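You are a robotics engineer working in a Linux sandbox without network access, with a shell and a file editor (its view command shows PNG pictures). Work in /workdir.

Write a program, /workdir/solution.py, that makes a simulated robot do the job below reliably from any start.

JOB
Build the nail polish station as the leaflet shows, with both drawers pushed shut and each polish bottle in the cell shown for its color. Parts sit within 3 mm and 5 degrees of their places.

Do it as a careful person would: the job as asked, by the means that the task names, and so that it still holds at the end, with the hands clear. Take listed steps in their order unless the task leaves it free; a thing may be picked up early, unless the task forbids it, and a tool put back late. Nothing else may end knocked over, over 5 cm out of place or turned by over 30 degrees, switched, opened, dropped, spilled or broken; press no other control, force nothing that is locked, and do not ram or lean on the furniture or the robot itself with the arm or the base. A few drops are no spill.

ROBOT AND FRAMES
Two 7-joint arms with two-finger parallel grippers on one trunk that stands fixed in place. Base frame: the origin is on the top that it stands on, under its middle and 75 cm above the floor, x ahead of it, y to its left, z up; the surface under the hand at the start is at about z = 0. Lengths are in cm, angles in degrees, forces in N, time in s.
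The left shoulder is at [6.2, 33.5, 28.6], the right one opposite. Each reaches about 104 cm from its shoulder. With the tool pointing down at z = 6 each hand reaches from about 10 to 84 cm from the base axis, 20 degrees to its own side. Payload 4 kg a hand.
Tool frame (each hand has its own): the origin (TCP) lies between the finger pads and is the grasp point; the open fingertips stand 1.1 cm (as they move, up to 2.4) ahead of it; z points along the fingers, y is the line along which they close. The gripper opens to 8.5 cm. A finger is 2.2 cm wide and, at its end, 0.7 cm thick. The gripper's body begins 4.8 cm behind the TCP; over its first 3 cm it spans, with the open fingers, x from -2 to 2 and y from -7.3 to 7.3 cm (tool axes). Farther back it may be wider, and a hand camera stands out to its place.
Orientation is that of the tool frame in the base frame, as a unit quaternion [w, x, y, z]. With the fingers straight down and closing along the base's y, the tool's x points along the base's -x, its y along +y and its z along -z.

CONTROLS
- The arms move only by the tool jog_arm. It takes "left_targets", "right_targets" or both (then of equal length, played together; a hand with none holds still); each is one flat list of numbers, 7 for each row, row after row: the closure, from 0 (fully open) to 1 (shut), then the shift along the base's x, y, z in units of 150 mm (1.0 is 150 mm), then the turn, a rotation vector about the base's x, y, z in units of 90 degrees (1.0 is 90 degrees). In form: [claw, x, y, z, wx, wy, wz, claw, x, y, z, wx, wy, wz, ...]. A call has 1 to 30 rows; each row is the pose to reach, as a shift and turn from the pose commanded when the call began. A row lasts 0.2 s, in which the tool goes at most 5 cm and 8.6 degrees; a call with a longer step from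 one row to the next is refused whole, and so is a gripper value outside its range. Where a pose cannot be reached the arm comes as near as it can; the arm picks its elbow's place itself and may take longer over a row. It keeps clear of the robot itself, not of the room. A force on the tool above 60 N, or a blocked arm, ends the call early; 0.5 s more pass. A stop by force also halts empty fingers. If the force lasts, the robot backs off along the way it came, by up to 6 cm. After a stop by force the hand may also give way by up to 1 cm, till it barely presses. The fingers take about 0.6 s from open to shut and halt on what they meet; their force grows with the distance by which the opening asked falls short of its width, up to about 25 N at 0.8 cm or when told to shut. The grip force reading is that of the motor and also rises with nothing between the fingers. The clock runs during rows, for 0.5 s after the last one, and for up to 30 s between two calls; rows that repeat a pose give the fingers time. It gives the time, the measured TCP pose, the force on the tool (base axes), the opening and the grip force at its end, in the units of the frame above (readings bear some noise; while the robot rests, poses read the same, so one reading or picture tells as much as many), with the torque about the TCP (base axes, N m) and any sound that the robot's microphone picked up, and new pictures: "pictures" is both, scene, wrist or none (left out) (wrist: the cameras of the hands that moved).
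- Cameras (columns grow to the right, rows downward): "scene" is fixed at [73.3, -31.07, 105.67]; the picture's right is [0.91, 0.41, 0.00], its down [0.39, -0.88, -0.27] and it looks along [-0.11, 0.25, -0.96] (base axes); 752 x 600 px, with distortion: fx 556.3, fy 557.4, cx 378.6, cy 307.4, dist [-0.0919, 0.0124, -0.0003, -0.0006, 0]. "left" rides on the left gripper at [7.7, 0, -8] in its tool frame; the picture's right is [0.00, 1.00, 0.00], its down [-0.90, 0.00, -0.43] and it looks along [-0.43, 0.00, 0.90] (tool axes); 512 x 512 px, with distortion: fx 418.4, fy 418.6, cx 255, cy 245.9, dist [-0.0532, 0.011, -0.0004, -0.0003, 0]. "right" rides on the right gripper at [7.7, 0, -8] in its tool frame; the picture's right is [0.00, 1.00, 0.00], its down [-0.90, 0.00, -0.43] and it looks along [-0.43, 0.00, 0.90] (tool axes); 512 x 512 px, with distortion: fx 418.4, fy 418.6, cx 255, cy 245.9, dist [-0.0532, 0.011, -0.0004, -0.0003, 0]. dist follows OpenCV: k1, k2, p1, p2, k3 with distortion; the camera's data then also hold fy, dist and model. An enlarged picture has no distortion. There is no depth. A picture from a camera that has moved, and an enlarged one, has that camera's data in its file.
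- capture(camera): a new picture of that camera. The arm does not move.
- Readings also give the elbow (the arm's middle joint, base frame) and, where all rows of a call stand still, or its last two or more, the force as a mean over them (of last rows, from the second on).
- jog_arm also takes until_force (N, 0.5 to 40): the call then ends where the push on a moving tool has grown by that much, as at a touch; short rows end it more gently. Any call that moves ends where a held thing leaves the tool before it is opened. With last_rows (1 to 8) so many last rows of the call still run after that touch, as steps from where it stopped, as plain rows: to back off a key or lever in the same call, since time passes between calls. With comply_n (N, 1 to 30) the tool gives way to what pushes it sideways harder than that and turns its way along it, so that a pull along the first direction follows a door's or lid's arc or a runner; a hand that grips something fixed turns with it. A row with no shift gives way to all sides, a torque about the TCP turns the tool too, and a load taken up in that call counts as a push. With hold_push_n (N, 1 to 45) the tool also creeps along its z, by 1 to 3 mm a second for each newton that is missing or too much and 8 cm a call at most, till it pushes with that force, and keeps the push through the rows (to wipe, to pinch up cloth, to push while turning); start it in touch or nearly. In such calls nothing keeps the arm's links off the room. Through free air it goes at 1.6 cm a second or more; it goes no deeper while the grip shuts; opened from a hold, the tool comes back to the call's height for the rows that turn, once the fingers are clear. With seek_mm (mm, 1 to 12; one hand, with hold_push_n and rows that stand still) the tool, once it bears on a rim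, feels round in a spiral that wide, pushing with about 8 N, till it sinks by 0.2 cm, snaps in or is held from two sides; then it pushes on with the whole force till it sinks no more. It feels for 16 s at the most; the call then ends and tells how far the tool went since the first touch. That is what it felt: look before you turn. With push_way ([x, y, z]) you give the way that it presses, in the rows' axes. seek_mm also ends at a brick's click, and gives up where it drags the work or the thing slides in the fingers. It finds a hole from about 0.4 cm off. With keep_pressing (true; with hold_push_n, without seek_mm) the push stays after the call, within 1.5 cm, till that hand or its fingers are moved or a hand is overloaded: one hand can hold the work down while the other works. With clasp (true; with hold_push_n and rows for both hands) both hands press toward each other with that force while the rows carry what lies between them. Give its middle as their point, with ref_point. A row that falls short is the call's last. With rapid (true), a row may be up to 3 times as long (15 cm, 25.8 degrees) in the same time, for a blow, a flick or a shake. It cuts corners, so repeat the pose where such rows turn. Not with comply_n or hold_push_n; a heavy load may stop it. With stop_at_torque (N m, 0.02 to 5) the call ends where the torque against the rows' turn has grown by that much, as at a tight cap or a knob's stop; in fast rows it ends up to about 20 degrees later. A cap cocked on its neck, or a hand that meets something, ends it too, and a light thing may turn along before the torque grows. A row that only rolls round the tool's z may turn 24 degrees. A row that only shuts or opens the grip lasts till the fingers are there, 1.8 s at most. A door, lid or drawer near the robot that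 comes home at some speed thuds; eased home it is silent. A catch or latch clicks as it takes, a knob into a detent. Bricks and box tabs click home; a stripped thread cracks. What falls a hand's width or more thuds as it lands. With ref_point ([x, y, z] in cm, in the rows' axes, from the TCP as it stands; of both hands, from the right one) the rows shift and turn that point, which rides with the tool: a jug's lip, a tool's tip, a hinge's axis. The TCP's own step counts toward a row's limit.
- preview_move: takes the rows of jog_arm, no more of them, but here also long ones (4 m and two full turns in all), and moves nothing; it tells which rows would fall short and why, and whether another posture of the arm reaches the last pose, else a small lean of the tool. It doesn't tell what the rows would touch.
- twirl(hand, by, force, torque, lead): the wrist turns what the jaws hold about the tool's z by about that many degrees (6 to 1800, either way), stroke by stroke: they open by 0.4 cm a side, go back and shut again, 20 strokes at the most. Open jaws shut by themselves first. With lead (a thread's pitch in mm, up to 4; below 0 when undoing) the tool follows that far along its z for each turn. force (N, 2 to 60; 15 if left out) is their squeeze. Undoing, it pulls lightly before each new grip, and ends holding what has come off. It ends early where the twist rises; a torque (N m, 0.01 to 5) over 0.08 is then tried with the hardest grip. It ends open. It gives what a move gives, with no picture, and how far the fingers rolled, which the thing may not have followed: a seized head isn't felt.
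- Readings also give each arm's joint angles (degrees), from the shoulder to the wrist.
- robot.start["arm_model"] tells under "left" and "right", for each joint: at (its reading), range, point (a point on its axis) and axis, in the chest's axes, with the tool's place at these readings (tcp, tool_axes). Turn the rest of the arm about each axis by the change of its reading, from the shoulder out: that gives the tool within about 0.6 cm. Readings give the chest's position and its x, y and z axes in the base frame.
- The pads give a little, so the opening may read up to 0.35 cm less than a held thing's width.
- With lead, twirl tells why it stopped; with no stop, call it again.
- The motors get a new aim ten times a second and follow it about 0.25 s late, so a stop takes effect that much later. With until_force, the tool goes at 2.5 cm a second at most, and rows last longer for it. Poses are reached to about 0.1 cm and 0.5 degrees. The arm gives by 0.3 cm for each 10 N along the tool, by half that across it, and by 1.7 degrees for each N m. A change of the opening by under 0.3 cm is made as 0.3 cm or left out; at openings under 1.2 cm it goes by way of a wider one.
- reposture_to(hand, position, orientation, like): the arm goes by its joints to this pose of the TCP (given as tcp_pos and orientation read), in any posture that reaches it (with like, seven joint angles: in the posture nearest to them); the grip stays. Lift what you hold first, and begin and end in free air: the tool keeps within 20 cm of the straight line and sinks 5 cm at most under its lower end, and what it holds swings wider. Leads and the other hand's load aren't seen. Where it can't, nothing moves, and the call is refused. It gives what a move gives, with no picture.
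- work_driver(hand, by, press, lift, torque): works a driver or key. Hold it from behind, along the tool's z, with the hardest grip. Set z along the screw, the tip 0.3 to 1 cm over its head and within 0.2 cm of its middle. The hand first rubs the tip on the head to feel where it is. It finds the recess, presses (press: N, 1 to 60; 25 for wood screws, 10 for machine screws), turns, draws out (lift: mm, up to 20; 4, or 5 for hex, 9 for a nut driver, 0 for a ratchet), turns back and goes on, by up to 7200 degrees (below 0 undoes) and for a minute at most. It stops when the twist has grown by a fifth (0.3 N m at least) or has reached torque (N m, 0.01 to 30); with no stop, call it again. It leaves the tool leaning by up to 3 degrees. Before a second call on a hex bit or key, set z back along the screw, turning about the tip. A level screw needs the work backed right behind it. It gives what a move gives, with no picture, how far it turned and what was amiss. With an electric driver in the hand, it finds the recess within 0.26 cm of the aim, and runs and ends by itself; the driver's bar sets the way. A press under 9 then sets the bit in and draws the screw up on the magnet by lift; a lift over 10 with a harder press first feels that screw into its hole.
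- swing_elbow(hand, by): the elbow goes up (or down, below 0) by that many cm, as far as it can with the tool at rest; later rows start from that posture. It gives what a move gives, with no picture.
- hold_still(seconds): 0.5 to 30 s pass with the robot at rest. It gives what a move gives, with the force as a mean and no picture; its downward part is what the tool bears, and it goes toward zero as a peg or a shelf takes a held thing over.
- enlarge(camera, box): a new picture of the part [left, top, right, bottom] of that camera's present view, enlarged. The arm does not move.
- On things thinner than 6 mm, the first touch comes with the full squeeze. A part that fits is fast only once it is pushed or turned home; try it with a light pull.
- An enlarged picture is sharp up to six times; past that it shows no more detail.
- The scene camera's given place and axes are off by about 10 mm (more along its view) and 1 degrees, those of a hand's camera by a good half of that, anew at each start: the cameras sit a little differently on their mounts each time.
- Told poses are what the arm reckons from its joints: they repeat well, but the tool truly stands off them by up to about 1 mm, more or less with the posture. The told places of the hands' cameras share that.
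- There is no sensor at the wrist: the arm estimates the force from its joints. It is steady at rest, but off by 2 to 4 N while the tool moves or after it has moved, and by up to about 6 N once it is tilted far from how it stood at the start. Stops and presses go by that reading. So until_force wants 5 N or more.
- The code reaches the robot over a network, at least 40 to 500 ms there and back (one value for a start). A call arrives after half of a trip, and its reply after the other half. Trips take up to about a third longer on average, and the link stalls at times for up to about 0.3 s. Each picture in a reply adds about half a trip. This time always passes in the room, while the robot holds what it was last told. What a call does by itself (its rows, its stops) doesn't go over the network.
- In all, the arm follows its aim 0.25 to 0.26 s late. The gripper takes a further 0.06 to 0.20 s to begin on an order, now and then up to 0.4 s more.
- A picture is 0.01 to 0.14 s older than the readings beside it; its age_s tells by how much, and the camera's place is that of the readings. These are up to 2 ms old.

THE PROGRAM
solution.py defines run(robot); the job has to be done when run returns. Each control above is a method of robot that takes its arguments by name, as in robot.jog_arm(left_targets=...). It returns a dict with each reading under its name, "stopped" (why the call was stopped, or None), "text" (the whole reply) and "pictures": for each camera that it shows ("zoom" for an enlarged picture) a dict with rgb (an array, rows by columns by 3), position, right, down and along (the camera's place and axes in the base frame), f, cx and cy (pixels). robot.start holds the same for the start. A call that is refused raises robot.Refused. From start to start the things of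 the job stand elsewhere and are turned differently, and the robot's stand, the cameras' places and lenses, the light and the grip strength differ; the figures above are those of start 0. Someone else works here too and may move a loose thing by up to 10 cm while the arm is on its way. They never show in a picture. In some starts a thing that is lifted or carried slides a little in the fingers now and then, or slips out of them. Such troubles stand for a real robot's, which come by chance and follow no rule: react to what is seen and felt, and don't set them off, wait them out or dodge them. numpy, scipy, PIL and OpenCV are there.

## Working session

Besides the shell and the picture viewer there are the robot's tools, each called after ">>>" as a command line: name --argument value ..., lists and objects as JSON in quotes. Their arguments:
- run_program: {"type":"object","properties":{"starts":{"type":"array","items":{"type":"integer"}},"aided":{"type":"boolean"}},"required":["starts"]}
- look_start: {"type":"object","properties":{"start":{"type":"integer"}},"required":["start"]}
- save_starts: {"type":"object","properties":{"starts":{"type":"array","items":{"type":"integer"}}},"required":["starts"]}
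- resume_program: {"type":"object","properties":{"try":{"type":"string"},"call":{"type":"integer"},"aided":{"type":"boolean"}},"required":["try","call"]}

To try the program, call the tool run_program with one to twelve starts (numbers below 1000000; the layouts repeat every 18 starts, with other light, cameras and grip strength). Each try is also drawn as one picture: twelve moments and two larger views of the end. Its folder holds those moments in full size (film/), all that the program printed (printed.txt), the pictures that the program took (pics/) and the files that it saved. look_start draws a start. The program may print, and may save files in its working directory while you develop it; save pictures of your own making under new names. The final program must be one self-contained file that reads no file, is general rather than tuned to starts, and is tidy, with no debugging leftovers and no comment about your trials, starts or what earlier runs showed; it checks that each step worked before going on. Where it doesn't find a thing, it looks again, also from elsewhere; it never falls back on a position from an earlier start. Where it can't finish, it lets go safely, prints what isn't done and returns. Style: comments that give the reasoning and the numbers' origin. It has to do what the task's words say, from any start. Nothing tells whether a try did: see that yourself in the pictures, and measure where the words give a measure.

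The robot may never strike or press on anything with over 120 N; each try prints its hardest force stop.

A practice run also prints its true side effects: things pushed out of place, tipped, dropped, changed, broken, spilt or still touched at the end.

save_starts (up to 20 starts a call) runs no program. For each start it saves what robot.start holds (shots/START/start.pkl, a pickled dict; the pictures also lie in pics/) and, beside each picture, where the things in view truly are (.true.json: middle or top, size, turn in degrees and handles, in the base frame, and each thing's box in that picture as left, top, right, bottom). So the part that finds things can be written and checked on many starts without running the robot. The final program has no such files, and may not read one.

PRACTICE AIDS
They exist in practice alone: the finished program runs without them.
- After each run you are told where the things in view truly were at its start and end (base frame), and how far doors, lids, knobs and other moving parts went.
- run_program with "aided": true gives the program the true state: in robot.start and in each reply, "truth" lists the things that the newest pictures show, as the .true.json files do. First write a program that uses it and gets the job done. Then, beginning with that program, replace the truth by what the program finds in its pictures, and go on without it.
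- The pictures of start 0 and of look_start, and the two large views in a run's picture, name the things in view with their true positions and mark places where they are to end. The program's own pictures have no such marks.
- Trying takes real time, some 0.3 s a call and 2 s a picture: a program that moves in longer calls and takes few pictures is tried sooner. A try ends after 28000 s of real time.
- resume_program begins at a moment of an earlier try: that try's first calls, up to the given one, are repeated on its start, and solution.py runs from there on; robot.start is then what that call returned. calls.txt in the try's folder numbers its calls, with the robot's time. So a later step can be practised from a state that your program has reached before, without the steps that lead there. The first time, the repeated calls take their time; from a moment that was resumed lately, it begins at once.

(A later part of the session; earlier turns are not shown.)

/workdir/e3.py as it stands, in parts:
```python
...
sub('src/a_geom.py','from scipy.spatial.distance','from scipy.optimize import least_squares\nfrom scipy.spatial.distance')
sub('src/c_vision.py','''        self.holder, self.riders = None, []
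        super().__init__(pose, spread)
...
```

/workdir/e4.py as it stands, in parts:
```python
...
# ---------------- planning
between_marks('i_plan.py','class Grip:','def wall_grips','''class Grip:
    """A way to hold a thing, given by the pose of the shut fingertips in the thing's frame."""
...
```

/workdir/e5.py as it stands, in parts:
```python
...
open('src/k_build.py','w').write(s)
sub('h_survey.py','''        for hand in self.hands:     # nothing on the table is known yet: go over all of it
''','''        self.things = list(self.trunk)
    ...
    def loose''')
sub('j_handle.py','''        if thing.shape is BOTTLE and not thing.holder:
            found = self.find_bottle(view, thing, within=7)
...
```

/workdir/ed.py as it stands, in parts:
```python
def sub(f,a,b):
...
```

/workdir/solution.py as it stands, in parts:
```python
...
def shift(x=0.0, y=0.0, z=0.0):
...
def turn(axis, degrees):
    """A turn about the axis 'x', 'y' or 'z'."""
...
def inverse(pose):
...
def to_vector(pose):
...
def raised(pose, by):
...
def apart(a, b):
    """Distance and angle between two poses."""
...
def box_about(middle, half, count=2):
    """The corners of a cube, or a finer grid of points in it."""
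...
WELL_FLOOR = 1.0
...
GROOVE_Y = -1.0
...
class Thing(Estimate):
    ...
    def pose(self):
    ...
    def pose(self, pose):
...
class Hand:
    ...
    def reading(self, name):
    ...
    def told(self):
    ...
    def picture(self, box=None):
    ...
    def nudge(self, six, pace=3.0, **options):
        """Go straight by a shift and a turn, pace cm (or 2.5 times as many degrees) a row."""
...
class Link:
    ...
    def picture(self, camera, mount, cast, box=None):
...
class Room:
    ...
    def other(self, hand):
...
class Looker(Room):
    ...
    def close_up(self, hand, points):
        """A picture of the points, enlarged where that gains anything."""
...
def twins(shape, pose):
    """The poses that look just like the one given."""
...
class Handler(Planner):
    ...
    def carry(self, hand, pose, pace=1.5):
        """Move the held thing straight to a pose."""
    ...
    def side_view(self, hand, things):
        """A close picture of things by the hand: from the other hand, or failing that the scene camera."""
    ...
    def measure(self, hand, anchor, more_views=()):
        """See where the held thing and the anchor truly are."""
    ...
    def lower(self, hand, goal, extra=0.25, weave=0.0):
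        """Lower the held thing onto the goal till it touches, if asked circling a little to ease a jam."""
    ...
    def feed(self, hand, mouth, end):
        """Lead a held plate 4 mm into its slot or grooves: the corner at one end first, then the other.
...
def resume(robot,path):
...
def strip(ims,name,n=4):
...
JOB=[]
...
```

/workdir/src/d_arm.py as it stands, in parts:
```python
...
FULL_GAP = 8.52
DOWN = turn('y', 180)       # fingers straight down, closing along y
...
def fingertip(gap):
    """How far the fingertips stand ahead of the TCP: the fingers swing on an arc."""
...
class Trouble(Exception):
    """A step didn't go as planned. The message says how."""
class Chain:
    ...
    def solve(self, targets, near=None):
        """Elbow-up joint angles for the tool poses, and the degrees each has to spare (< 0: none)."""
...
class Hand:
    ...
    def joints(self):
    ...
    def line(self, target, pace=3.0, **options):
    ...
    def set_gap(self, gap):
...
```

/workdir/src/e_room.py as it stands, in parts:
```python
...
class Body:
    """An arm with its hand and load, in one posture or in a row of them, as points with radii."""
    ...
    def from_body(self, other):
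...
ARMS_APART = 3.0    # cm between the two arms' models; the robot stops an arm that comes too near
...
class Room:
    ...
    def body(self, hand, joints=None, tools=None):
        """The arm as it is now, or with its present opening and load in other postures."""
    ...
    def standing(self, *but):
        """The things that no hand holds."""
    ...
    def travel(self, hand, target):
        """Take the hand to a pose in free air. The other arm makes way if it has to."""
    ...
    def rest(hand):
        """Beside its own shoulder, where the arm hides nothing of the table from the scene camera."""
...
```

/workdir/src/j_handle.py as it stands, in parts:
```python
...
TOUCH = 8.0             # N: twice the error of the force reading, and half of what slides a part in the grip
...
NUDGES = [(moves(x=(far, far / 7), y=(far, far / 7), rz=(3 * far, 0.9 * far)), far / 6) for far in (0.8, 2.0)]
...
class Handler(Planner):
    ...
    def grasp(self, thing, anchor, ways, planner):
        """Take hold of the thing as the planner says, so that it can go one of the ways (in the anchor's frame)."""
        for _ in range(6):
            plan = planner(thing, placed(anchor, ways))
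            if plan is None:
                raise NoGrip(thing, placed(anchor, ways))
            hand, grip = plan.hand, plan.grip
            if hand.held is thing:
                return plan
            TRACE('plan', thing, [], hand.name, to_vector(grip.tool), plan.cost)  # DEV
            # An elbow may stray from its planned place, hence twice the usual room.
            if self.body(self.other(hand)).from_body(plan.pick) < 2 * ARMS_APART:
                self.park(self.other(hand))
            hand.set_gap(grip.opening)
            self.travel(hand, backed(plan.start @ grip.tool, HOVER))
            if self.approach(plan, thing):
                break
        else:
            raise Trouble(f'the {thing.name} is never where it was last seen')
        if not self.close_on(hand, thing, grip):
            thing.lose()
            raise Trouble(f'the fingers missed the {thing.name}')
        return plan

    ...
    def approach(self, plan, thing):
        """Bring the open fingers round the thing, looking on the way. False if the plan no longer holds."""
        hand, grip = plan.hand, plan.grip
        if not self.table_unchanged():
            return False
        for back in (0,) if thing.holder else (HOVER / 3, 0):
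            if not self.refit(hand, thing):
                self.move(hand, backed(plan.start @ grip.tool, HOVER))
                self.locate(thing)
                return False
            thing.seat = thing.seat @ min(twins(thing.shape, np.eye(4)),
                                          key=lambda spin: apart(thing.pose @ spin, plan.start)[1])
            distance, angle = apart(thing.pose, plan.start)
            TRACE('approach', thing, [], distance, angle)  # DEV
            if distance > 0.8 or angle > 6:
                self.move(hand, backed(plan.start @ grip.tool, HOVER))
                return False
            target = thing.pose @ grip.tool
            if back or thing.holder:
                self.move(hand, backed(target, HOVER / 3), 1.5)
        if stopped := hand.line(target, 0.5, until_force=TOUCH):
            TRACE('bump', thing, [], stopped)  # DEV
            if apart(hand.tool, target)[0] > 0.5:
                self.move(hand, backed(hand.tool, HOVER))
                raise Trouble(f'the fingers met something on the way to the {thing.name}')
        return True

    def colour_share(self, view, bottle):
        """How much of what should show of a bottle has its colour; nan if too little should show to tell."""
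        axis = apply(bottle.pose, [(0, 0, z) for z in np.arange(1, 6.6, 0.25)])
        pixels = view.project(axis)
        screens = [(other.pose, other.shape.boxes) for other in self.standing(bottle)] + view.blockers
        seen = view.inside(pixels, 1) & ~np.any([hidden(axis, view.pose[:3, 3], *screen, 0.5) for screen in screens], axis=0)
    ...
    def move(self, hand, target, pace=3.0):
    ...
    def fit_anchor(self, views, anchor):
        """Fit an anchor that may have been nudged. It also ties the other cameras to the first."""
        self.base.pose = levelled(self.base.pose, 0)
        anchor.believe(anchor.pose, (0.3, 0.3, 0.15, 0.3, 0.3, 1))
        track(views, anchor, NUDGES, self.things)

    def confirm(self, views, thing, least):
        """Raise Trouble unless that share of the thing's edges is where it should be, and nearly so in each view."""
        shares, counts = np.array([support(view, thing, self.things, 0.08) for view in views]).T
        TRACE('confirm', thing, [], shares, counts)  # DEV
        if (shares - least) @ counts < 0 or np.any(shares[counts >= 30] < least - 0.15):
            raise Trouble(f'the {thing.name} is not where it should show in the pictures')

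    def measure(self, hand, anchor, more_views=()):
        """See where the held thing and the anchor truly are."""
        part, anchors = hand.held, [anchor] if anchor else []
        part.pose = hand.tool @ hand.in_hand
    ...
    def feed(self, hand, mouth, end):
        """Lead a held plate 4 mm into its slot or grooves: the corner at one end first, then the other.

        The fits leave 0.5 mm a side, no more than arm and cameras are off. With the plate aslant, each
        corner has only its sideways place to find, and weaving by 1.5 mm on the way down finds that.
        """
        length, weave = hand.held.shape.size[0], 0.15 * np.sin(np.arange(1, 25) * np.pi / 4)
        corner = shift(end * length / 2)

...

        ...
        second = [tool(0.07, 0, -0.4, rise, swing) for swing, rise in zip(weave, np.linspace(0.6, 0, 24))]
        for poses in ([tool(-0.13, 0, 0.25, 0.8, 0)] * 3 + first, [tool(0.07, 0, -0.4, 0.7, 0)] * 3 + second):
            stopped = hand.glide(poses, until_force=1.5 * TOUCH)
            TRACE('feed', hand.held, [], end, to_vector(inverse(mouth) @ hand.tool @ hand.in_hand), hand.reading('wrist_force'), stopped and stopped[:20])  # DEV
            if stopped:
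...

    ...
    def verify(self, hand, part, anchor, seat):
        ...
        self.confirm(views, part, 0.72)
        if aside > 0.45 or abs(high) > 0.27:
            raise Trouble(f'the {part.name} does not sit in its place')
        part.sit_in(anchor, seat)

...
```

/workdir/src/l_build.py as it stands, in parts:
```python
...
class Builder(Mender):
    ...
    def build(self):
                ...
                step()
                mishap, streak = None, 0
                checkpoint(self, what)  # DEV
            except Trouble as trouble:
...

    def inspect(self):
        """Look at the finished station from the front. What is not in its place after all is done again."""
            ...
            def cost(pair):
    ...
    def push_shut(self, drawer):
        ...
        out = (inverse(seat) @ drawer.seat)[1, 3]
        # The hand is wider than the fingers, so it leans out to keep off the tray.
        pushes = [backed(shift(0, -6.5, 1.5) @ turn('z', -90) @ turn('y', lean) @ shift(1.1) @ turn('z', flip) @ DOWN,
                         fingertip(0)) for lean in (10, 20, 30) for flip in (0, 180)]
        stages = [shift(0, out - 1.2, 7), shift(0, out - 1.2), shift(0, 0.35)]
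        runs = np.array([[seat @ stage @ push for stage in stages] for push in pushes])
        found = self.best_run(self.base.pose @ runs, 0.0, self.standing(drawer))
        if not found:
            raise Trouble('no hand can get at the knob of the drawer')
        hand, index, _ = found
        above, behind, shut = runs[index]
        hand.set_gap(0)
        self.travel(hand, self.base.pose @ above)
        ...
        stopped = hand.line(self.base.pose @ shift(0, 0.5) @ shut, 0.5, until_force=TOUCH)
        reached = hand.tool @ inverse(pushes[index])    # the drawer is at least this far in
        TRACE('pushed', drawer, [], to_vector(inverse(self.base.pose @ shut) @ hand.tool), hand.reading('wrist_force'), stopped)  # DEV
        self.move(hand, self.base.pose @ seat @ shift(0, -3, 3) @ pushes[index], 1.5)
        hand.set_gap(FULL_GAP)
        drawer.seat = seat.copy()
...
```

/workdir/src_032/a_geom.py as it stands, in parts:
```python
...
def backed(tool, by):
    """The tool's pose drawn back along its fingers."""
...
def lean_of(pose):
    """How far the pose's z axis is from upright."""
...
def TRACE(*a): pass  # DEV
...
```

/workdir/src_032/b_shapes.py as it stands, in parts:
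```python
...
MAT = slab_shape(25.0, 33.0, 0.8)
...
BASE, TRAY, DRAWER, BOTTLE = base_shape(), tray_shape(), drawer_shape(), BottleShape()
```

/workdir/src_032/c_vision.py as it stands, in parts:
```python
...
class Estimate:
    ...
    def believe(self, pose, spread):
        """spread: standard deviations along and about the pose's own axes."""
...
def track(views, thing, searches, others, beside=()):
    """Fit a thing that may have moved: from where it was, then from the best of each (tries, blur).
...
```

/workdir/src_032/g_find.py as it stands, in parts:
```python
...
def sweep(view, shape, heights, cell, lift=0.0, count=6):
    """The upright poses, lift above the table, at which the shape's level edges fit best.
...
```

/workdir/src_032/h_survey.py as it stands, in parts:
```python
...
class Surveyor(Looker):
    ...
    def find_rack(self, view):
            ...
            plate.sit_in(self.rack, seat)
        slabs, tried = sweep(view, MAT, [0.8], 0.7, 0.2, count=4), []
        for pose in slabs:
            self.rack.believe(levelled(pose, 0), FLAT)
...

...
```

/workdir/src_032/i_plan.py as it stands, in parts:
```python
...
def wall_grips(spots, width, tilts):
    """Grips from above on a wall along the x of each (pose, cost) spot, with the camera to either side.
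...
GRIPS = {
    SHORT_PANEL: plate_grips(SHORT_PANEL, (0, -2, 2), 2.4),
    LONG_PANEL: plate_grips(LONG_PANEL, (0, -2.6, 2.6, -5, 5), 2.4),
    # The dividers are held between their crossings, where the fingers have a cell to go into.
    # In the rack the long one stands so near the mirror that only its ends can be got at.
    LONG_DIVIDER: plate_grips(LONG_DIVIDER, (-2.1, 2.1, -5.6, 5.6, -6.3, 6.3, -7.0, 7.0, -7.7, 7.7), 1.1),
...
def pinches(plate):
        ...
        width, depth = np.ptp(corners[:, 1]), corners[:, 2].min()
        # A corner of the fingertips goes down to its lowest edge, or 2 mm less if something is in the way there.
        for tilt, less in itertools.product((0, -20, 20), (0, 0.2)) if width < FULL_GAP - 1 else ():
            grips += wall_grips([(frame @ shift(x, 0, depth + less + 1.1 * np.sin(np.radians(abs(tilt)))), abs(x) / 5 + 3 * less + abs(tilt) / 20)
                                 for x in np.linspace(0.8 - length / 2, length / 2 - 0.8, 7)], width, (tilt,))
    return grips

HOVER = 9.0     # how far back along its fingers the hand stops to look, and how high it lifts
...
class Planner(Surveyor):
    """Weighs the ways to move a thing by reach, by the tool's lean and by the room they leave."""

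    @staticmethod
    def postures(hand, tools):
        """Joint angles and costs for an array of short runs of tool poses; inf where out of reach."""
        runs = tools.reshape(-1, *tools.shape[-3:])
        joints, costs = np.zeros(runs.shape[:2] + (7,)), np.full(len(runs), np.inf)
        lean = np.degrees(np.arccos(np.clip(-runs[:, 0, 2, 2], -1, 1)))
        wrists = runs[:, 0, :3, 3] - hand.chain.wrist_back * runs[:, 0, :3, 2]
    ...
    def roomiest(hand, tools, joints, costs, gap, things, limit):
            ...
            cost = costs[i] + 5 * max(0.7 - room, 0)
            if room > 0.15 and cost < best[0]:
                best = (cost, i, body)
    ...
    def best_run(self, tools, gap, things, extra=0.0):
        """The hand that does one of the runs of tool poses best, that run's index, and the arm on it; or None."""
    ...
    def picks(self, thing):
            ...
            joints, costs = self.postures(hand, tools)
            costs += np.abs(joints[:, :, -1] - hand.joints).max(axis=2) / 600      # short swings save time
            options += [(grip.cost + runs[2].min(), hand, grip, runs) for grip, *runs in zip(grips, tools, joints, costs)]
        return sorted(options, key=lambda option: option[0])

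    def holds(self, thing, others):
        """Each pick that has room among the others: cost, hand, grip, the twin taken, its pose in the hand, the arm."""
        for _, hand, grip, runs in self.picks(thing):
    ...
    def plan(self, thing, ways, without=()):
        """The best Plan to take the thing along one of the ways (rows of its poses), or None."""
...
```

```bash
cd /workdir && ls runs/032_start18/tr | tail -3; for s in 18 20 24 25 28 30 31 32; do grep -A8 " colours " runs/032_start$s/trace.txt | cut -d'[' -f2- | tr -d '\n[' | cut -c1-140; echo; done; cat cat.py; python3 - <<'E'
import cv2,glob
a=[cv2.imread(glob.glob(f'/workdir/runs/032_start{s}/tr/*inspect.jpg')[0]) for s in (18,31)]
w=max(i.shape[1] for i in a)
import numpy as np
cv2.imwrite('/workdir/v/a.jpg',np.vstack([np.pad(i,((0,0),(0,w-i.shape[1]),(0,0))) for i in a]))
E
```

```text
570_verify.jpg
574_settle.jpg
575_inspect.jpg
0.83 0.91]0.94 1]0.89 0.96]0.89 0.91]nan 0.83]nan 0.83]nan 0.83]nan 0.87]]579 c691 t1575 CK  the last look

0.87 0.96]0.93 0.96]0.93 0.96]0.87 0.91]nan 0.91]nan 0.96]nan 0.91]nan 0.96]]632 c721 t1375 CK  the last look

0.88 0.96]1 0.83]0.81 0.96]0.88 0.96]nan 0.87]nan 0.87]nan 0.87]nan 0.87]]641 c755 t1427 CK  the last look

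0.88 0.87]0.94 0.83]0.94 0.83]0.88 0.78]nan 0.91]nan 1]nan 0.78]0.8 0.91]]600 c703 t1459 CK  the last look

0.88 0.78]0.94 0.74]0.88 0.7]0.88 0.7]nan 0.75]nan 0.65]nan 0.7]nan 0.91]]642 c743 t1279 CK  the last look

0.82 0.91]1 0.83]0.88 0.74]0.88 0.78]nan 0.83]nan 0.78]nan 0.87]nan 0.87]]623 c712 t1296 CK  the last look

0.81 0.91]0.94 1]0.88 1]0.88 1]nan 0.87]nan 0.96]nan 0.87]nan 0.91]]924 c1184 t2029 CK  the last look

0.88 0.78]0.88 0.96]0.75 1]0.88 1]nan 0.78]nan 0.78]nan 0.87]nan 0.91]]1115 c1321 t2835 CK  the last look

import sys
from PIL import Image
f=sys.argv[1:]; ims=[Image.open(n) for n in f]
W=1536 if len(ims)>2 else 1024
sc=0.75 if len(ims)>2 else 1
ims=[i.resize((int(i.width*sc),int(i.height*sc))) for i in ims]
x=y=h=0; pos=[]
for i in ims:
    if x+i.width>W and x: x=0;y+=h;h=0
    pos.append((x,y)); x+=i.width; h=max(h,i.height)
o=Image.new('RGB',(max(p[0]+i.width for p,i in zip(pos,ims)),y+h))
for p,i in zip(pos,ims): o.paste(i,p)
o.save('/workdir/v/a.jpg',quality=88)
```

View /workdir/v/a.jpg

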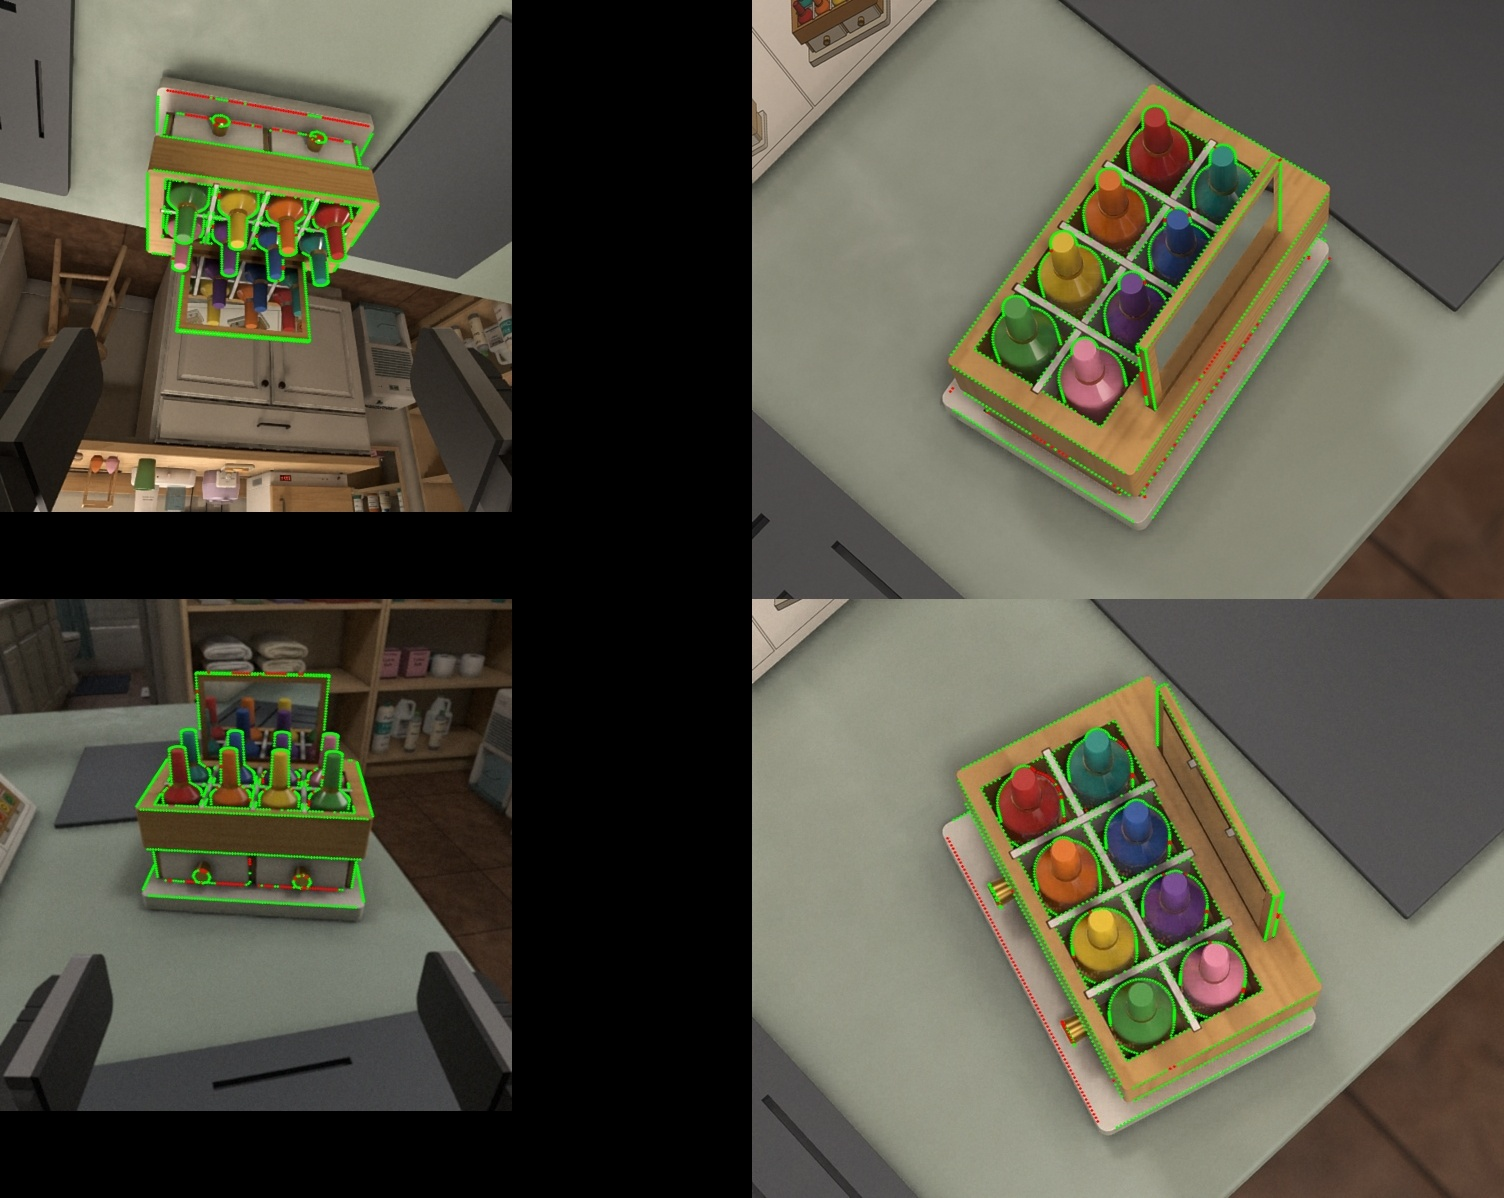

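```bash
cd /workdir && grep -E "calibrate" runs/032_start3[012]/trace.txt | cut -c1-230; sed -n 325,372p runs/032_start32/trace.txt | cut -c1-170
```

```text
runs/032_start30/trace.txt:6 c19 t47 calibrate base [0.32 -0.12 0.89 -0.48 0.39 0.96] [52.43 -6.08 0.02 -0.11 0.21 -116.67] [1 0.95 1 0.99 1 0.99 1 0.99]
runs/032_start30/trace.txt:11 c29 t85 calibrate base [-0.32 0.5 -0.58 -0.56 -0.85 0.2] [52.39 -6.16 -0.07 -0.37 0.15 -117.45] [0.95 0.81 1 0.81 0.97 0.79 0.95 0.83]
runs/032_start31/trace.txt:6 c19 t51 calibrate base [0.46 -0.05 0.3 0.36 0.64 -0.07] [46.08 -5.4 0.05 0.02 -0.01 -23.82] [1 0.97 0.98 1 1 0.98 0.97 1]
runs/032_start31/trace.txt:11 c29 t88 calibrate base [-0.33 -0.5 0.21 0.29 0.37 0.3] [46.04 -5.34 -0.06 -0.08 0.05 -24.37] [0.94 0.95 1 0.96 1 1 1 1]
runs/032_start32/trace.txt:6 c18 t52 calibrate base [0.16 0.41 -0.61 -0.23 -0.22 -0.17] [54.58 -6.85 0.05 0.33 0.28 23.06] [1 0.94 1 0.94 1 0.95 1 0.91]
runs/032_start32/trace.txt:11 c28 t91 calibrate base [-0.45 0.52 -1.19 0.11 0.7 -0.38] [54.91 -6.82 -0.1 0.01 0.08 23.13] [0.93 0.94 1 1 1 1 1 0.96]
325 c394 t837 grip short divider 0.4 0.4
326 c400 t853 measure short divider [-0.18 0.02 0.44 0.11 0.17 0.12] [0.09 -0.07 0.01 0.07 0.01 0.07]
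327 c400 t853 confirm short divider [0.95 0.76] [43 111]
328 c400 t853 confirm tray [0.77 0.98] [567 836]
329 c401 t856 CK  over short divider
330 c404 t858 measure short divider [-0.26 0.03 0.44 0.01 -0.02 0.28] [0.01 -0 0.02 -0.02 -0.02 0.02]
331 c404 t858 confirm short divider [0.98 0.87] [42 109]
332 c404 t858 confirm tray [0.76 0.98] [468 792]
333 c405 t866 feed short divider 1 [-0.11 -0.03 0.05 -0.1 5.05 0.11] [-0.3 0.7 -0.5] None
334 c406 t873 feed short divider 1 [0.09 0.06 -0.33 -0.17 0.16 0.02] [-1.4 -0.6 0.3] None
335 c408 t873 measure short divider [-0.31 -0.02 0.54 0.01 0.31 0.09] [0.03 -0.03 0.02 0.03 0.01 0.02]
336 c408 t873 confirm short divider [0.94 0.78] [32 88]
337 c408 t873 confirm tray [0.73 0.98] [408 758]
338 c408 t873 home short divider 0.07 2.63 [0.06 -0.02 2.61 -0.15 -0.21 0.15]
339 c409 t877 lower short divider 0 2.62 [-1.3 -0.2 -0.4] stopped in row 5 (right hand): the force on the tool changed
340 c411 t877 measure short divider [-0.28 -0.01 0.48 0.02 0.23 0.07] [-0 0.01 -0.02 -0 -0.05 -0.01]
341 c411 t877 confirm short divider [1 0.83] [32 87]
342 c411 t877 confirm tray [0.71 0.99] [409 752]
343 c411 t877 home short divider 0.07 2.64 [0.05 0.04 2.63 -0.09 -0.19 0.11]
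344 c412 t881 lower short divider 0.1 2.62 [-1.6 -1 -1.3] stopped in row 8 (right hand): the force on the tool changed
345 c414 t881 measure short divider [-0.28 -0.01 0.48 -0.02 0.32 0.03] [0.02 0.02 0.01 -0.02 -0.01 -0.01]
346 c414 t881 confirm short divider [1 0.82] [32 88]
347 c414 t881 confirm tray [0.69 0.98] [399 769]
348 c414 t881 home short divider 0.15 2.63 [0.06 -0.13 2.62 -0.32 -0.19 0.12]
349 c415 t886 lower short divider 0.2 2.62 [-0.4 -1 -1.4] stopped in row 9 (right hand): the force on the tool changed
350 c417 t886 measure short divider [-0.28 -0.01 0.47 0.02 0.5 0.01] [-0 0 -0.01 0.01 -0.01 -0.04]
351 c417 t886 confirm short divider [1 0.86] [32 88]
352 c417 t886 confirm tray [0.67 0.98] [391 770]
353 c417 t886 home short divider 0.28 2.64 [0.15 -0.22 2.59 -0.41 -0.7 0.21]
354 c421 t890 measure short divider [-0.31 0.03 0.51 0.12 0.38 0.1] [0 -0.01 -0 0.02 -0.02 0.01]
355 c421 t890 confirm short divider [0.95 0.75] [42 110]
356 c421 t890 confirm tray [0.7 0.98] [473 791]
357 c422 t899 feed short divider -1 [0.11 0 0.01 0.03 -5.41 0.04] [-1 -0.1 -2.6] None
358 c423 t905 feed short divider -1 [-0.03 0 -0.43 0.24 -0.13 -0.14] [-0.9 0 -3.4] None
359 c425 t905 measure short divider [-0.27 -0.01 0.42 -0.04 0.34 0.09] [0.01 0.02 -0 0 -0.04 0]
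360 c425 t905 confirm short divider [1 0.82] [33 87]
361 c425 t905 confirm tray [0.7 0.99] [413 752]
362 c425 t905 home short divider 0.11 2.67 [0 0.1 2.65 0.1 -0.17 -0.09]
363 c426 t909 lower short divider 0 2.66 [-1.1 -1 -1.9] stopped in row 4 (right hand): the force on the tool changed
364 c428 t909 measure short divider [-0.24 -0.02 0.4 -0.03 0.35 0.1] [-0 0.05 -0.03 0.02 -0.03 -0]
365 c428 t909 confirm short divider [1 0.84] [32 90]
366 c428 t909 confirm tray [0.71 0.98] [397 760]
367 c428 t909 home short divider 0.11 2.66 [0.09 -0.04 2.66 0.13 -0.04 -0.17]
368 c429 t913 lower short divider 0.1 2.65 [-1.4 -0.8 -1.7] stopped in row 8 (right hand): the force on the tool changed
369 c431 t913 measure short divider [-0.3 -0.01 0.49 -0.03 0.3 0.06] [0.04 -0.04 0.04 0.01 0.04 -0.01]
370 c431 t913 confirm short divider [1 0.81] [33 86]
371 c431 t913 confirm tray [0.71 0.98] [409 770]
372 c431 t913 home short divider 0.13 2.62 [0 -0.09 2.61 -0.44 -0.21 0.44]
```

```bash
cd /workdir && ls runs/032_start32/ck_40* && sed -n 399,412p runs/032_start32/calls.txt | tr '\n' ';' && sed -n 318,324p runs/032_start32/trace.txt | cut -c1-150 && cat mk.sh full.py && cat > x1.py <<'E'
def run(robot):
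    job=resume(robot,'/workdir/runs/032_start32/ck_401.pkl'); JOB.append(job)
    hand=next(h for h in job.hands if h.held); part=hand.held; anchor=job.tray
    seat=min(twins(part.shape,shift(4.25,GROOVE_Y,WELL_FLOOR)@turn('z',90)),key=lambda s:apart(anchor.pose@s,part.pose)[1])
    print('joints',hand.joints,'tool',to_vector(hand.tool),'grip',to_vector(hand.grip.tool),'part in seat',to_vector(inverse(anchor.pose@seat)@part.pose))
    job.carry(hand,raised(anchor.pose@seat,3.8),0.8); job.measure(hand,anchor)
    job.feed(hand,raised(anchor.pose@seat,3),1)
    job.measure(hand,anchor); print('in',to_vector(inverse(anchor.pose@seat)@part.pose))
    z0=hand.told[2,3]
    job.lower(hand,anchor.pose@seat); print(job.link.readings['text'][:700]); print('dz',hand.told[2,3]-z0)
    job.measure(hand,anchor); print('in',to_vector(inverse(anchor.pose@seat)@part.pose))
    for k in range(8):
        s=hand.nudge((0,0,-0.15)); f=hand.reading('wrist_force')
        print(k,'dz %.2f'%(hand.told[2,3]-z0),f,hand.reading('torque'),hand.joints,s)
        if np.linalg.norm(f)>14: break
    job.measure(hand,anchor); print('in',to_vector(inverse(anchor.pose@seat)@part.pose))
    strip([job.picture().rgb,job.picture(job.other(hand)).rgb,job.side_view(hand,[part]).rgb,job.close_up(None,box_about(part.middle,9)).rgb],'x.jpg',2)
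E
cp solution.py /tmp/solution_032.py; ./mk.sh x1.py
```

```text
runs/032_start32/ck_401.pkl
399 854.0 s capture;400 854.5 s enlarge;401 856.9 s jog_arm;402 858.5 s jog_arm;403 858.8 s capture;404 859.2 s enlarge;405 866.9 s jog_arm;406 873.1 s jog_arm;407 873.4 s capture;408 873.8 s enlarge;409 877.0 s jog_arm;410 877.4 s capture;411 877.8 s enlarge;412 881.5 s jog_arm;318 c387 t823 verify short divider 0.02 0.01 [0 -0 0.01 -0.25 -0.06 -0.15]
319 c387 t823 confirm tray [0.99 0.95] [652 809]
320 c387 t823 confirm short divider [1 1] [58 58]
321 c387 t823 CK  the middle divider
322 c387 t823 plan short divider right [2.1 -0 3.72 -180 0 0] 0.66
323 c391 t831 settle rack 1.0 140
324 c391 t831 approach short divider 0.02 0.05
#!/bin/sh
# mk.sh [extra files]: development build
cd /workdir; cat src/[a-z]_*.py devtail.py "$@" > solution.py
def run(robot):
    job=Builder(robot); JOB.append(job); go_on(job)
```

>>> resume_program --try "032_start32" --call 401

```text
start 32: the program ran to its end; ended at 891 s after 24 calls; force stops 0; side effects: cross divider is still touched; picture: runs/033_start32/film.png
truly, at the start (base frame, cm): station base middle [54.8, -6.7, 0.9], turned 23.0 degrees; short panel middle [51.8, -43.0, 3.1], turned 90.0 degrees; short panel middle [51.8, -35.0, 3.1], turned 90.0 degrees; short panel middle [51.8, -27.0, 3.1], turned 90.0 degrees; long panel middle [43.5, -33.0, 3.1], turned 90.0 degrees; bamboo tray middle [31.1, 30.6, 2.8], turned -18.0 degrees; small drawer middle [50.2, 18.2, 2.7], turned 93.0 degrees; small drawer middle [49.5, 30.2, 2.7], turned 93.0 degrees; long divider middle [39.5, -33.0, 1.9], turned 90.0 degrees; short divider middle [51.8, -39.0, 1.9], turned 90.0 degrees; short divider middle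 [51.8, -31.0, 1.9], turned 90.0 degrees; short divider middle [51.8, -23.0, 1.9], turned 90.0 degrees; polish bottle middle [61.2, -30.0, 4.8], turned 90.0 degrees; polish bottle middle [59.1, 33.7, 4.4], turned 93.0 degrees; polish bottle middle [62.3, 21.2, 4.4], turned 127.0 degrees; polish bottle middle [61.2, -42.0, 4.8], turned 90.0 degrees
truly, at the end (base frame, cm): station base middle [49.8, -0.3, 0.9], turned 14.0 degrees; short panel middle [41.2, -2.2, 3.5], turned -166.0 degrees; long panel middle [48.5, 5.2, 3.5], turned -166.0 degrees; bamboo tray middle [49.7, 0.4, 7.8], turned 14.0 degrees; small drawer middle [54.2, 0.4, 3.7], turned 14.0 degrees; small drawer middle [45.6, -1.8, 3.7], turned 14.0 degrees; long divider middle [50.0, -0.5, 8.3], turned -166.0 degrees; short divider middle [53.8, 0.5, 11.3], turned -167.0 degrees; short divider middle [50.0, -0.6, 8.3], turned -166.0 degrees; short divider middle [45.9, -1.6, 8.3], turned -166.0 degrees; polish bottle middle [61.2, -30.0, 4.8], turned 90.0 degrees; polish bottle middle [59.1, 33.7, 4.4], turned 93.0 degrees; polish bottle middle [62.3, 21.2, 4.4], turned 127.0 degrees; polish bottle middle [61.2, -42.0, 4.8], turned 90.0 degrees; polish bottle middle [59.4, 27.7, 4.4], turned 93.0 degrees; polish bottle middle [63.4, -21.2, 4.8], turned -164.0 degrees
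joints [36.2 44.2 -1.4 65 1.1 70.6 66.2] tool [53.25 2.51 17.41 111.06 141.5 0.14] grip [2.1 -0 3.72 -180 0 0] part in seat [-0.22 -0.33 6.07 -0.18 -0.02 -0.34]
in [0.14 0.05 2.61 0.14 -0.02 -0]
time_s: 877.2
left_tcp_pos: [37.85, 7.34, 29.09]
left_orientation: [0.122, -0.578, 0.696, -0.408]
left_wrist_force: [0.9, 0.0, 1.8]
left_torque: [0.04, 0.29, -0.31]
left_finger_gap: 8.53
left_grasp_force: 0.0
left_joint angles: [-1.4, -9.3, -39.3, 139.7, 17.6, -2.8, 42.3]
left_elbow: [-1.2, 33.48, 70.0]
right_tcp_pos: [53.26, 2.51, 13.54]
right_orientation: [0.0, 0.62, 0.785, -0.001]
right_wrist_force: [-1.2, -0.3, -2.0]
right_torque: [0.07, -0.01, -0.14]
right_finger_gap: 0.4
right_grasp_force: 22.5
right_joint angles: [35.8, 46.6, -2.1, 67.9, 1.7, 65.6, 65.5]
right_elbow: [31.1, -15.61, 57.52]
right joints allow a turn about the tool's z of: [270.0, -140.0]
chest position: [-0.0, 0.01, 28.
dz 0.0
in [-0.02 -0.03 2.61 -0.11 -0.46 0.11]
0 dz 0.00 [-1.1 -1.5 1.3] [0.18 0.02 -0.12] [35.9 46.8 -1.9 67.5 1.9 66 65.5] None
1 dz -0.01 [-1.8 -1.8 2.9] [0.23 -0.03 -0.1] [35.9 46.8 -2 67.5 1.8 66 65.5] None
2 dz -0.01 [-0.7 -0.3 3.7] [0.19 -0.09 -0.15] [35.9 46.7 -2 67.8 1.8 65.6 65.4] None
3 dz -0.02 [-1.4 -0.7 6.9] [0.17 -0.05 -0.12] [35.9 46.6 -2 67.9 1.8 65.5 65.4] None
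4 dz -0.02 [-2.1 -1.1 8.2] [0.16 -0.07 -0.15] [35.9 46.6 -2 67.9 1.8 65.5 65.4] None
5 dz -0.02 [-2.6 -1.8 11.2] [0.12 0 -0.16] [35.9 46.6 -2 67.9 1.9 65.5 65.4] None
6 dz -0.02 [-3.3 -2.2 12.4] [0.14 -0.03 -0.14] [35.9 46.7 -2 67.9 1.9 65.5 65.4] None
7 dz -0.02 [-4.1 -2.8 15.6] [0.09 0 -0.14] [35.9 46.7 -2 67.8 1.9 65.5 65.4] None
in [-0.06 -0.09 2.6 -0.19 -0.07 -0.19]
```

```bash
cd /workdir && ls runs/033_start32/tr; cat runs/033_start32/trace.txt | cut -c1-160; python3 cat.py runs/033_start32/tr/001_measure.jpg; python3 - <<'E'
import cv2
a=cv2.imread('/workdir/runs/033_start32/tr/001_measure.jpg'); print(a.shape)
cv2.imwrite('/workdir/v/a.jpg',cv2.resize(a,None,fx=1.6,fy=1.6,interpolation=cv2.INTER_CUBIC))
E
```

```text
001_measure.jpg
006_measure.jpg
010_measure.jpg
013_measure.jpg
1 c404 t859 measure short divider [-0.27 0.04 0.46 0.02 0.16 0.16] [0.06 -0.07 0.03 0.05 0.05 0.08]
2 c404 t859 confirm short divider [0.95 0.94] [42 109]
3 c404 t859 confirm tray [0.76 0.99] [473 792]
4 c405 t867 feed short divider 1 [-0.13 0.03 0.08 0.18 5.47 0.19] [-0.6 -0.3 -2.1] None
5 c406 t873 feed short divider 1 [0.04 0.05 -0.4 0.07 0.25 -0.07] [-0.9 -0.2 -2.8] None
6 c408 t873 measure short divider [-0.16 0.03 0.47 0.05 0.44 0.07] [0 -0 0.01 0 -0.01 0.04]
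7 c408 t873 confirm short divider [0.91 0.85] [33 88]
8 c408 t873 confirm tray [0.73 0.99] [409 750]
9 c409 t877 lower short divider 0.0 2.62 [-1.2 -0.3 -2] stopped in row 4 (right hand): the force on the tool changed
10 c411 t877 measure short divider [-0.27 -0.01 0.44 -0.03 0.56 -0.03] [-0.01 -0.01 0.01 -0.02 0 0.01]
11 c411 t877 confirm short divider [1 0.86] [33 86]
12 c411 t877 confirm tray [0.71 0.99] [406 758]
13 c421 t887 measure short divider [-0.25 0.02 0.45 0.12 0.39 0.25] [0.01 -0.01 -0.01 -0.02 -0.01 0.07]
14 c421 t887 confirm short divider [1 0.94] [33 85]
15 c421 t887 confirm tray [0.75 0.98] [408 772]
(512, 1024, 3)
```

View /workdir/v/a.jpg

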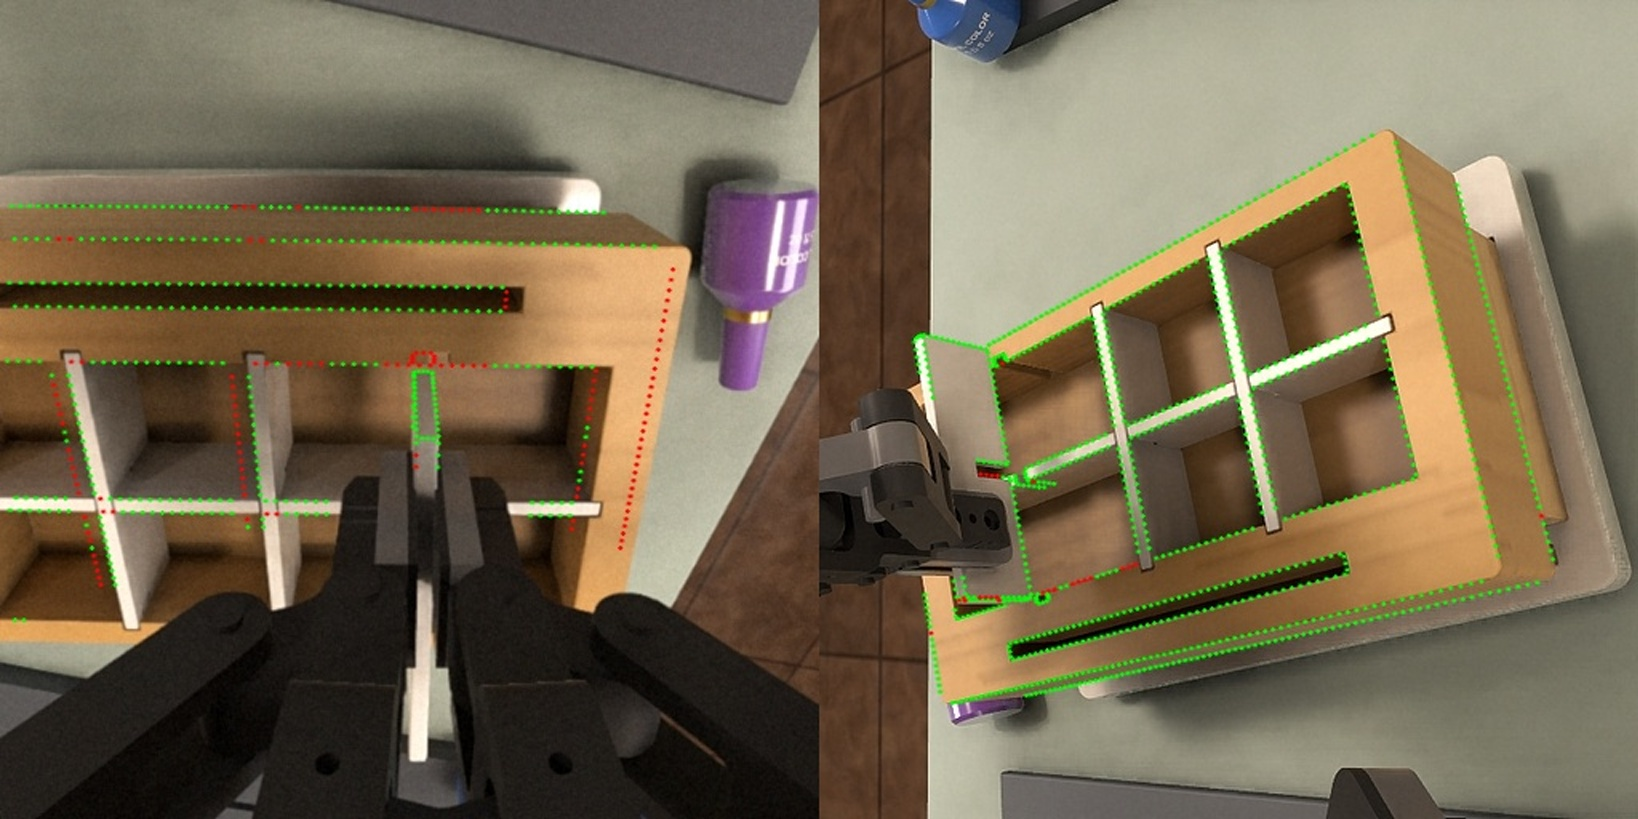

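```bash
cd /workdir
cat > e1.py <<'E'
from ed import *
# --- two views that disagree
sub('j_handle.py','''        anchor.believe(anchor.pose, (0.3, 0.3, 0.15, 0.3, 0.3, 1))
        track(views, anchor, NUDGES, self.things)
''','''        anchor.believe(anchor.pose, (0.3, 0.3, 0.15, 0.3, 0.3, 1))
        share = track(views, anchor, NUDGES, self.things)
        if share > 0.96:
            return
        # The arms may disagree by a divider's thickness, which traps one of the views at the wrong edges.
        kept = [(item, item.pose, item.prior) for item in [anchor] + [view.mount for view in views[1:]]]
        reconcile(views, anchor, NUDGES[:1], self.things)
        again = track(views, anchor, [], self.things)
        TRACE('reconcile', anchor, [], share, again, to_vector(inverse(kept[0][1]) @ anchor.pose))  # DEV
        if again < share + 0.02:
            for item, pose, prior in kept:
                item.pose, item.prior = pose, prior
''')
open('src/c_vision.py','a').write('''def reconcile(views, thing, searches, others):
    """Fit a thing in each view by itself, and move the other views' cameras to agree with the first."""
    start, found = thing.pose, []
    for view in views:
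        thing.pose = start
        track([view], thing, searches, others)
        found.append(thing.pose)
    thing.pose = found[0]
    for view, pose in zip(views[1:], found[1:]):
        view.mount.believe(inverse(view.told) @ found[0] @ inverse(pose) @ view.pose, view.mount.spread)


''')
# --- mat
sub('h_survey.py','''        slabs, tried = sweep(view, MAT, [0.8], 0.7, 0.2, count=4), []
        for pose in slabs:''','''        slabs, tried = sweep(view, MAT, [0.8], 0.7, 0.2, count=24), []
        for pose in slabs[:8]:      # each slab is listed in up to four turns''')
# --- pinch feels for the ground
sub('i_plan.py','''        # A corner of the fingertips goes down to its lowest edge, or 2 mm less if something is in the way there.
        for tilt, less in itertools.product((0, -20, 20), (0, 0.2)) if width < FULL_GAP - 1 else ():
            grips += wall_grips([(frame @ shift(x, 0, depth + less + 1.1 * np.sin(np.radians(abs(tilt)))), abs(x) / 5 + 3 * less + abs(tilt) / 20)
                                 for x in np.linspace(0.8 - length / 2, length / 2 - 0.8, 7)], width, (tilt,))
''','''        for tilt in (0, -20, 20) if width < FULL_GAP - 1 else ():
            # A corner of the fingertips comes within 2 mm of its lowest edge; the rest is done by touch.
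            height = depth + 0.2 + 1.1 * np.sin(np.radians(abs(tilt)))
            grips += wall_grips([(frame @ shift(x, 0, height), abs(x) / 5 + abs(tilt) / 20)
                                 for x in np.linspace(0.8 - length / 2, length / 2 - 0.8, 7)], width, (tilt,))
''')
sub('j_handle.py','''                raise Trouble(f'the fingers met something on the way to the {thing.name}')
        return True
''','''                raise Trouble(f'the fingers met something on the way to the {thing.name}')
        if grip not in GRIPS[thing.shape]:
            # A pinch has 4 mm to hold on to. So feel for the ground, and leave what the tips advance as they shut.
            stopped = hand.line(backed(target, -0.8), 0.1, until_force=TOUCH)
            TRACE('ground', thing, [], to_vector(inverse(target) @ hand.tool), stopped and stopped[:20])  # DEV
            hand.line(backed(hand.tool, fingertip(grip.width) - fingertip(grip.opening)))
        return True
''')
# --- room to the other arm, picks that failed
sub('i_plan.py','''    @staticmethod
    def roomiest(hand, tools, joints, costs, gap, things, limit):
        """Of the runs, the (cost, index, body) that is cheapest once lack of room is added to its cost."""
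        best = (limit, None, None)
''','''    def roomiest(self, hand, tools, joints, costs, gap, things, limit):
        """Of the runs, the (cost, index, body) that is cheapest once lack of room is added to its cost."""
        best, other = (limit, None, None), self.at_rest[self.other(hand).name]
''')
sub('i_plan.py','''            if room > 0.15 and cost < best[0]:''','''            if room > 0.15 and cost < best[0] and body.from_body(other) > ARMS_APART:''')
sub('i_plan.py','''    """Weighs the ways to move a thing by reach, by the tool's lean and by the room they leave."""

''','''    """Weighs the ways to move a thing by reach, by the tool's lean and by the room they leave."""

    def __init__(self, robot):
        super().__init__(robot)
        self.at_rest = {hand.name: Body(hand, hand.chain.solve(self.rest(hand))[0]) for hand in self.hands}
        self.failed = []    # (hand, tool pose) of the picks that came to nothing in the present step

''')
sub('i_plan.py','''            costs += np.abs(joints[:, :, -1] - hand.joints).max(axis=2) / 600      # short swings save time
''','''            costs += np.abs(joints[:, :, -1] - hand.joints).max(axis=2) / 600      # short swings save time
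            for _, tool in filter(lambda pick: pick[0] is hand, self.failed):
                relative = inverse(tool) @ grasps
                costs += 1.5 * ((np.linalg.norm(relative[..., :3, 3], axis=-1) < 3)
                                & (np.trace(relative, axis1=2, axis2=3) > 2 + 2 * np.cos(np.radians(25))))
''')
sub('j_handle.py','''            hand.set_gap(grip.opening)
            self.travel(hand, backed(plan.start @ grip.tool, HOVER))
            if self.approach(plan, thing):
                break
''','''            self.failed.append((hand, plan.start @ grip.tool))      # till the step is done
            hand.set_gap(grip.opening)
            self.travel(hand, backed(plan.start @ grip.tool, HOVER))
            if self.approach(plan, thing):
                break
            self.failed.pop()
''')
sub('l_build.py','''                mishap, streak = None, 0
                checkpoint''','''                mishap, streak, self.failed = None, 0, []
                checkpoint''')
# --- knob
sub('l_build.py','''        # The hand is wider than the fingers, so it leans out to keep off the tray.
        pushes = [backed(shift(0, -6.5, 1.5) @ turn('z', -90) @ turn('y', lean) @ shift(1.1) @ turn('z', flip) @ DOWN,
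                         fingertip(0)) for lean in (10, 20, 30) for flip in (0, 180)]
        stages = [shift(0, out - 1.2, 7), shift(0, out - 1.2), shift(0, 0.35)]
        runs = np.array([[seat @ stage @ push for stage in stages] for push in pushes])
        found = self.best_run(self.base.pose @ runs, 0.0, self.standing(drawer))
        if not found:
            raise Trouble('no hand can get at the knob of the drawer')
        hand, index, _ = found
        above, behind, shut = runs[index]
''','''
        def tool(y, z, lean, flip):
            """The fingers' edge at the knob of a drawer that is y from shut."""
            edge = seat @ shift(0, y - 6.5, z + 1.5) @ turn('z', -90) @ turn('y', lean) @ shift(1.1)
            return backed(edge @ turn('z', flip) @ DOWN, fingertip(0))

        # The hand is wider than the fingers, so it leans out to keep off the tray. Where the drawer
        # opens away from the robot, reach may be short: then it begins leaning in, and rights itself.
        leans = [(first, last, flip) for first, last in ((10, 10), (20, 20), (30, 30), (-5, 10), (-15, 10))
                 for flip in (0, 180)]
        runs = np.array([[tool(out - 1.2, 7, first, flip), tool(out - 1.2, 0, first, flip),
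                          tool(out / 2 - 0.4, 0, (first + last) / 2, flip), tool(0.35, 0, last, flip)]
                         for first, last, flip in leans])
        found = self.best_run(self.base.pose @ runs, 0.0, self.standing(drawer),
                              np.array([(last - first) / 10 for first, last, _ in leans]))
        if not found:
            raise Trouble('no hand can get at the knob of the drawer')
        hand, index, _ = found
        (above, behind, _, shut), (_, *push) = runs[index], leans[index]
''')
sub('l_build.py','''        reached = hand.tool @ inverse(pushes[index])    # the drawer is at least this far in
''','''        reached = hand.tool @ inverse(tool(0, 0, *push)) @ seat     # the drawer is at least this far in
''')
sub('l_build.py','''        self.move(hand, self.base.pose @ seat @ shift(0, -3, 3) @ pushes[index], 1.5)
''','''        self.move(hand, shift(*self.base.pose[:3, :3] @ (0, -1.5, 3)) @ hand.tool, 1.5)
''')
# --- the first row of a feed
sub('j_handle.py','''        for poses in ([tool(-0.13, 0, 0.25, 0.8, 0)] * 3 + first, [tool(0.07, 0, -0.4, 0.7, 0)] * 3 + second):
''','''        self.move(hand, tool(-0.13, 0, 0.3, 0.8, 0), 0.8)
        for poses in (first, [tool(0.07, 0, -0.4, 0.7, 0)] * 3 + second):
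''')
# --- the tray's tilt
sub('j_handle.py','''        if aside > 0.45 or abs(high) > 0.27:
''','''        # With one edge up on a panel, the tray leans by 2 degrees.
        if aside > 0.45 or abs(high) > 0.27 or part.shape is TRAY and lean_of(inverse(anchor.pose) @ part.pose) > 1:
''')
E
python3 e1.py; sed -n '/def glide/,/def swing/p' src/d_arm.py; grep -n "lower\b\|\.lower(" src/*.py
```

```text
    def glide(self, poses, **options):
        """Go through up to 30 poses, a row each."""
        return self.rows([step_between(stepped(self.aimed, self.offset), pose) for pose in poses], **options)

    def swing(self, target, joints):
src/j_handle.py:271:    def lower(self, hand, goal, extra=0.25, weave=0.0):
src/j_handle.py:278:        TRACE('lower', hand.held, [], weave, hand.tool[2, 3] - tool[2, 3], hand.reading('wrist_force'), stopped and stopped[:60])  # DEV
src/j_handle.py:330:                self.lower(hand, goal)
src/j_handle.py:338:        """If the held part has got past the rim, lower it the rest of the way. Returns whether it is down."""
src/j_handle.py:345:            self.lower(hand, anchor.pose @ seat, weave=weave)
src/j_handle.py:369:        self.lower(hand, pose, 0.5)
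src/j_handle.py:375:        """However a thing sits in the fingers: lower it onto a free spot till it touches, and let go."""
```

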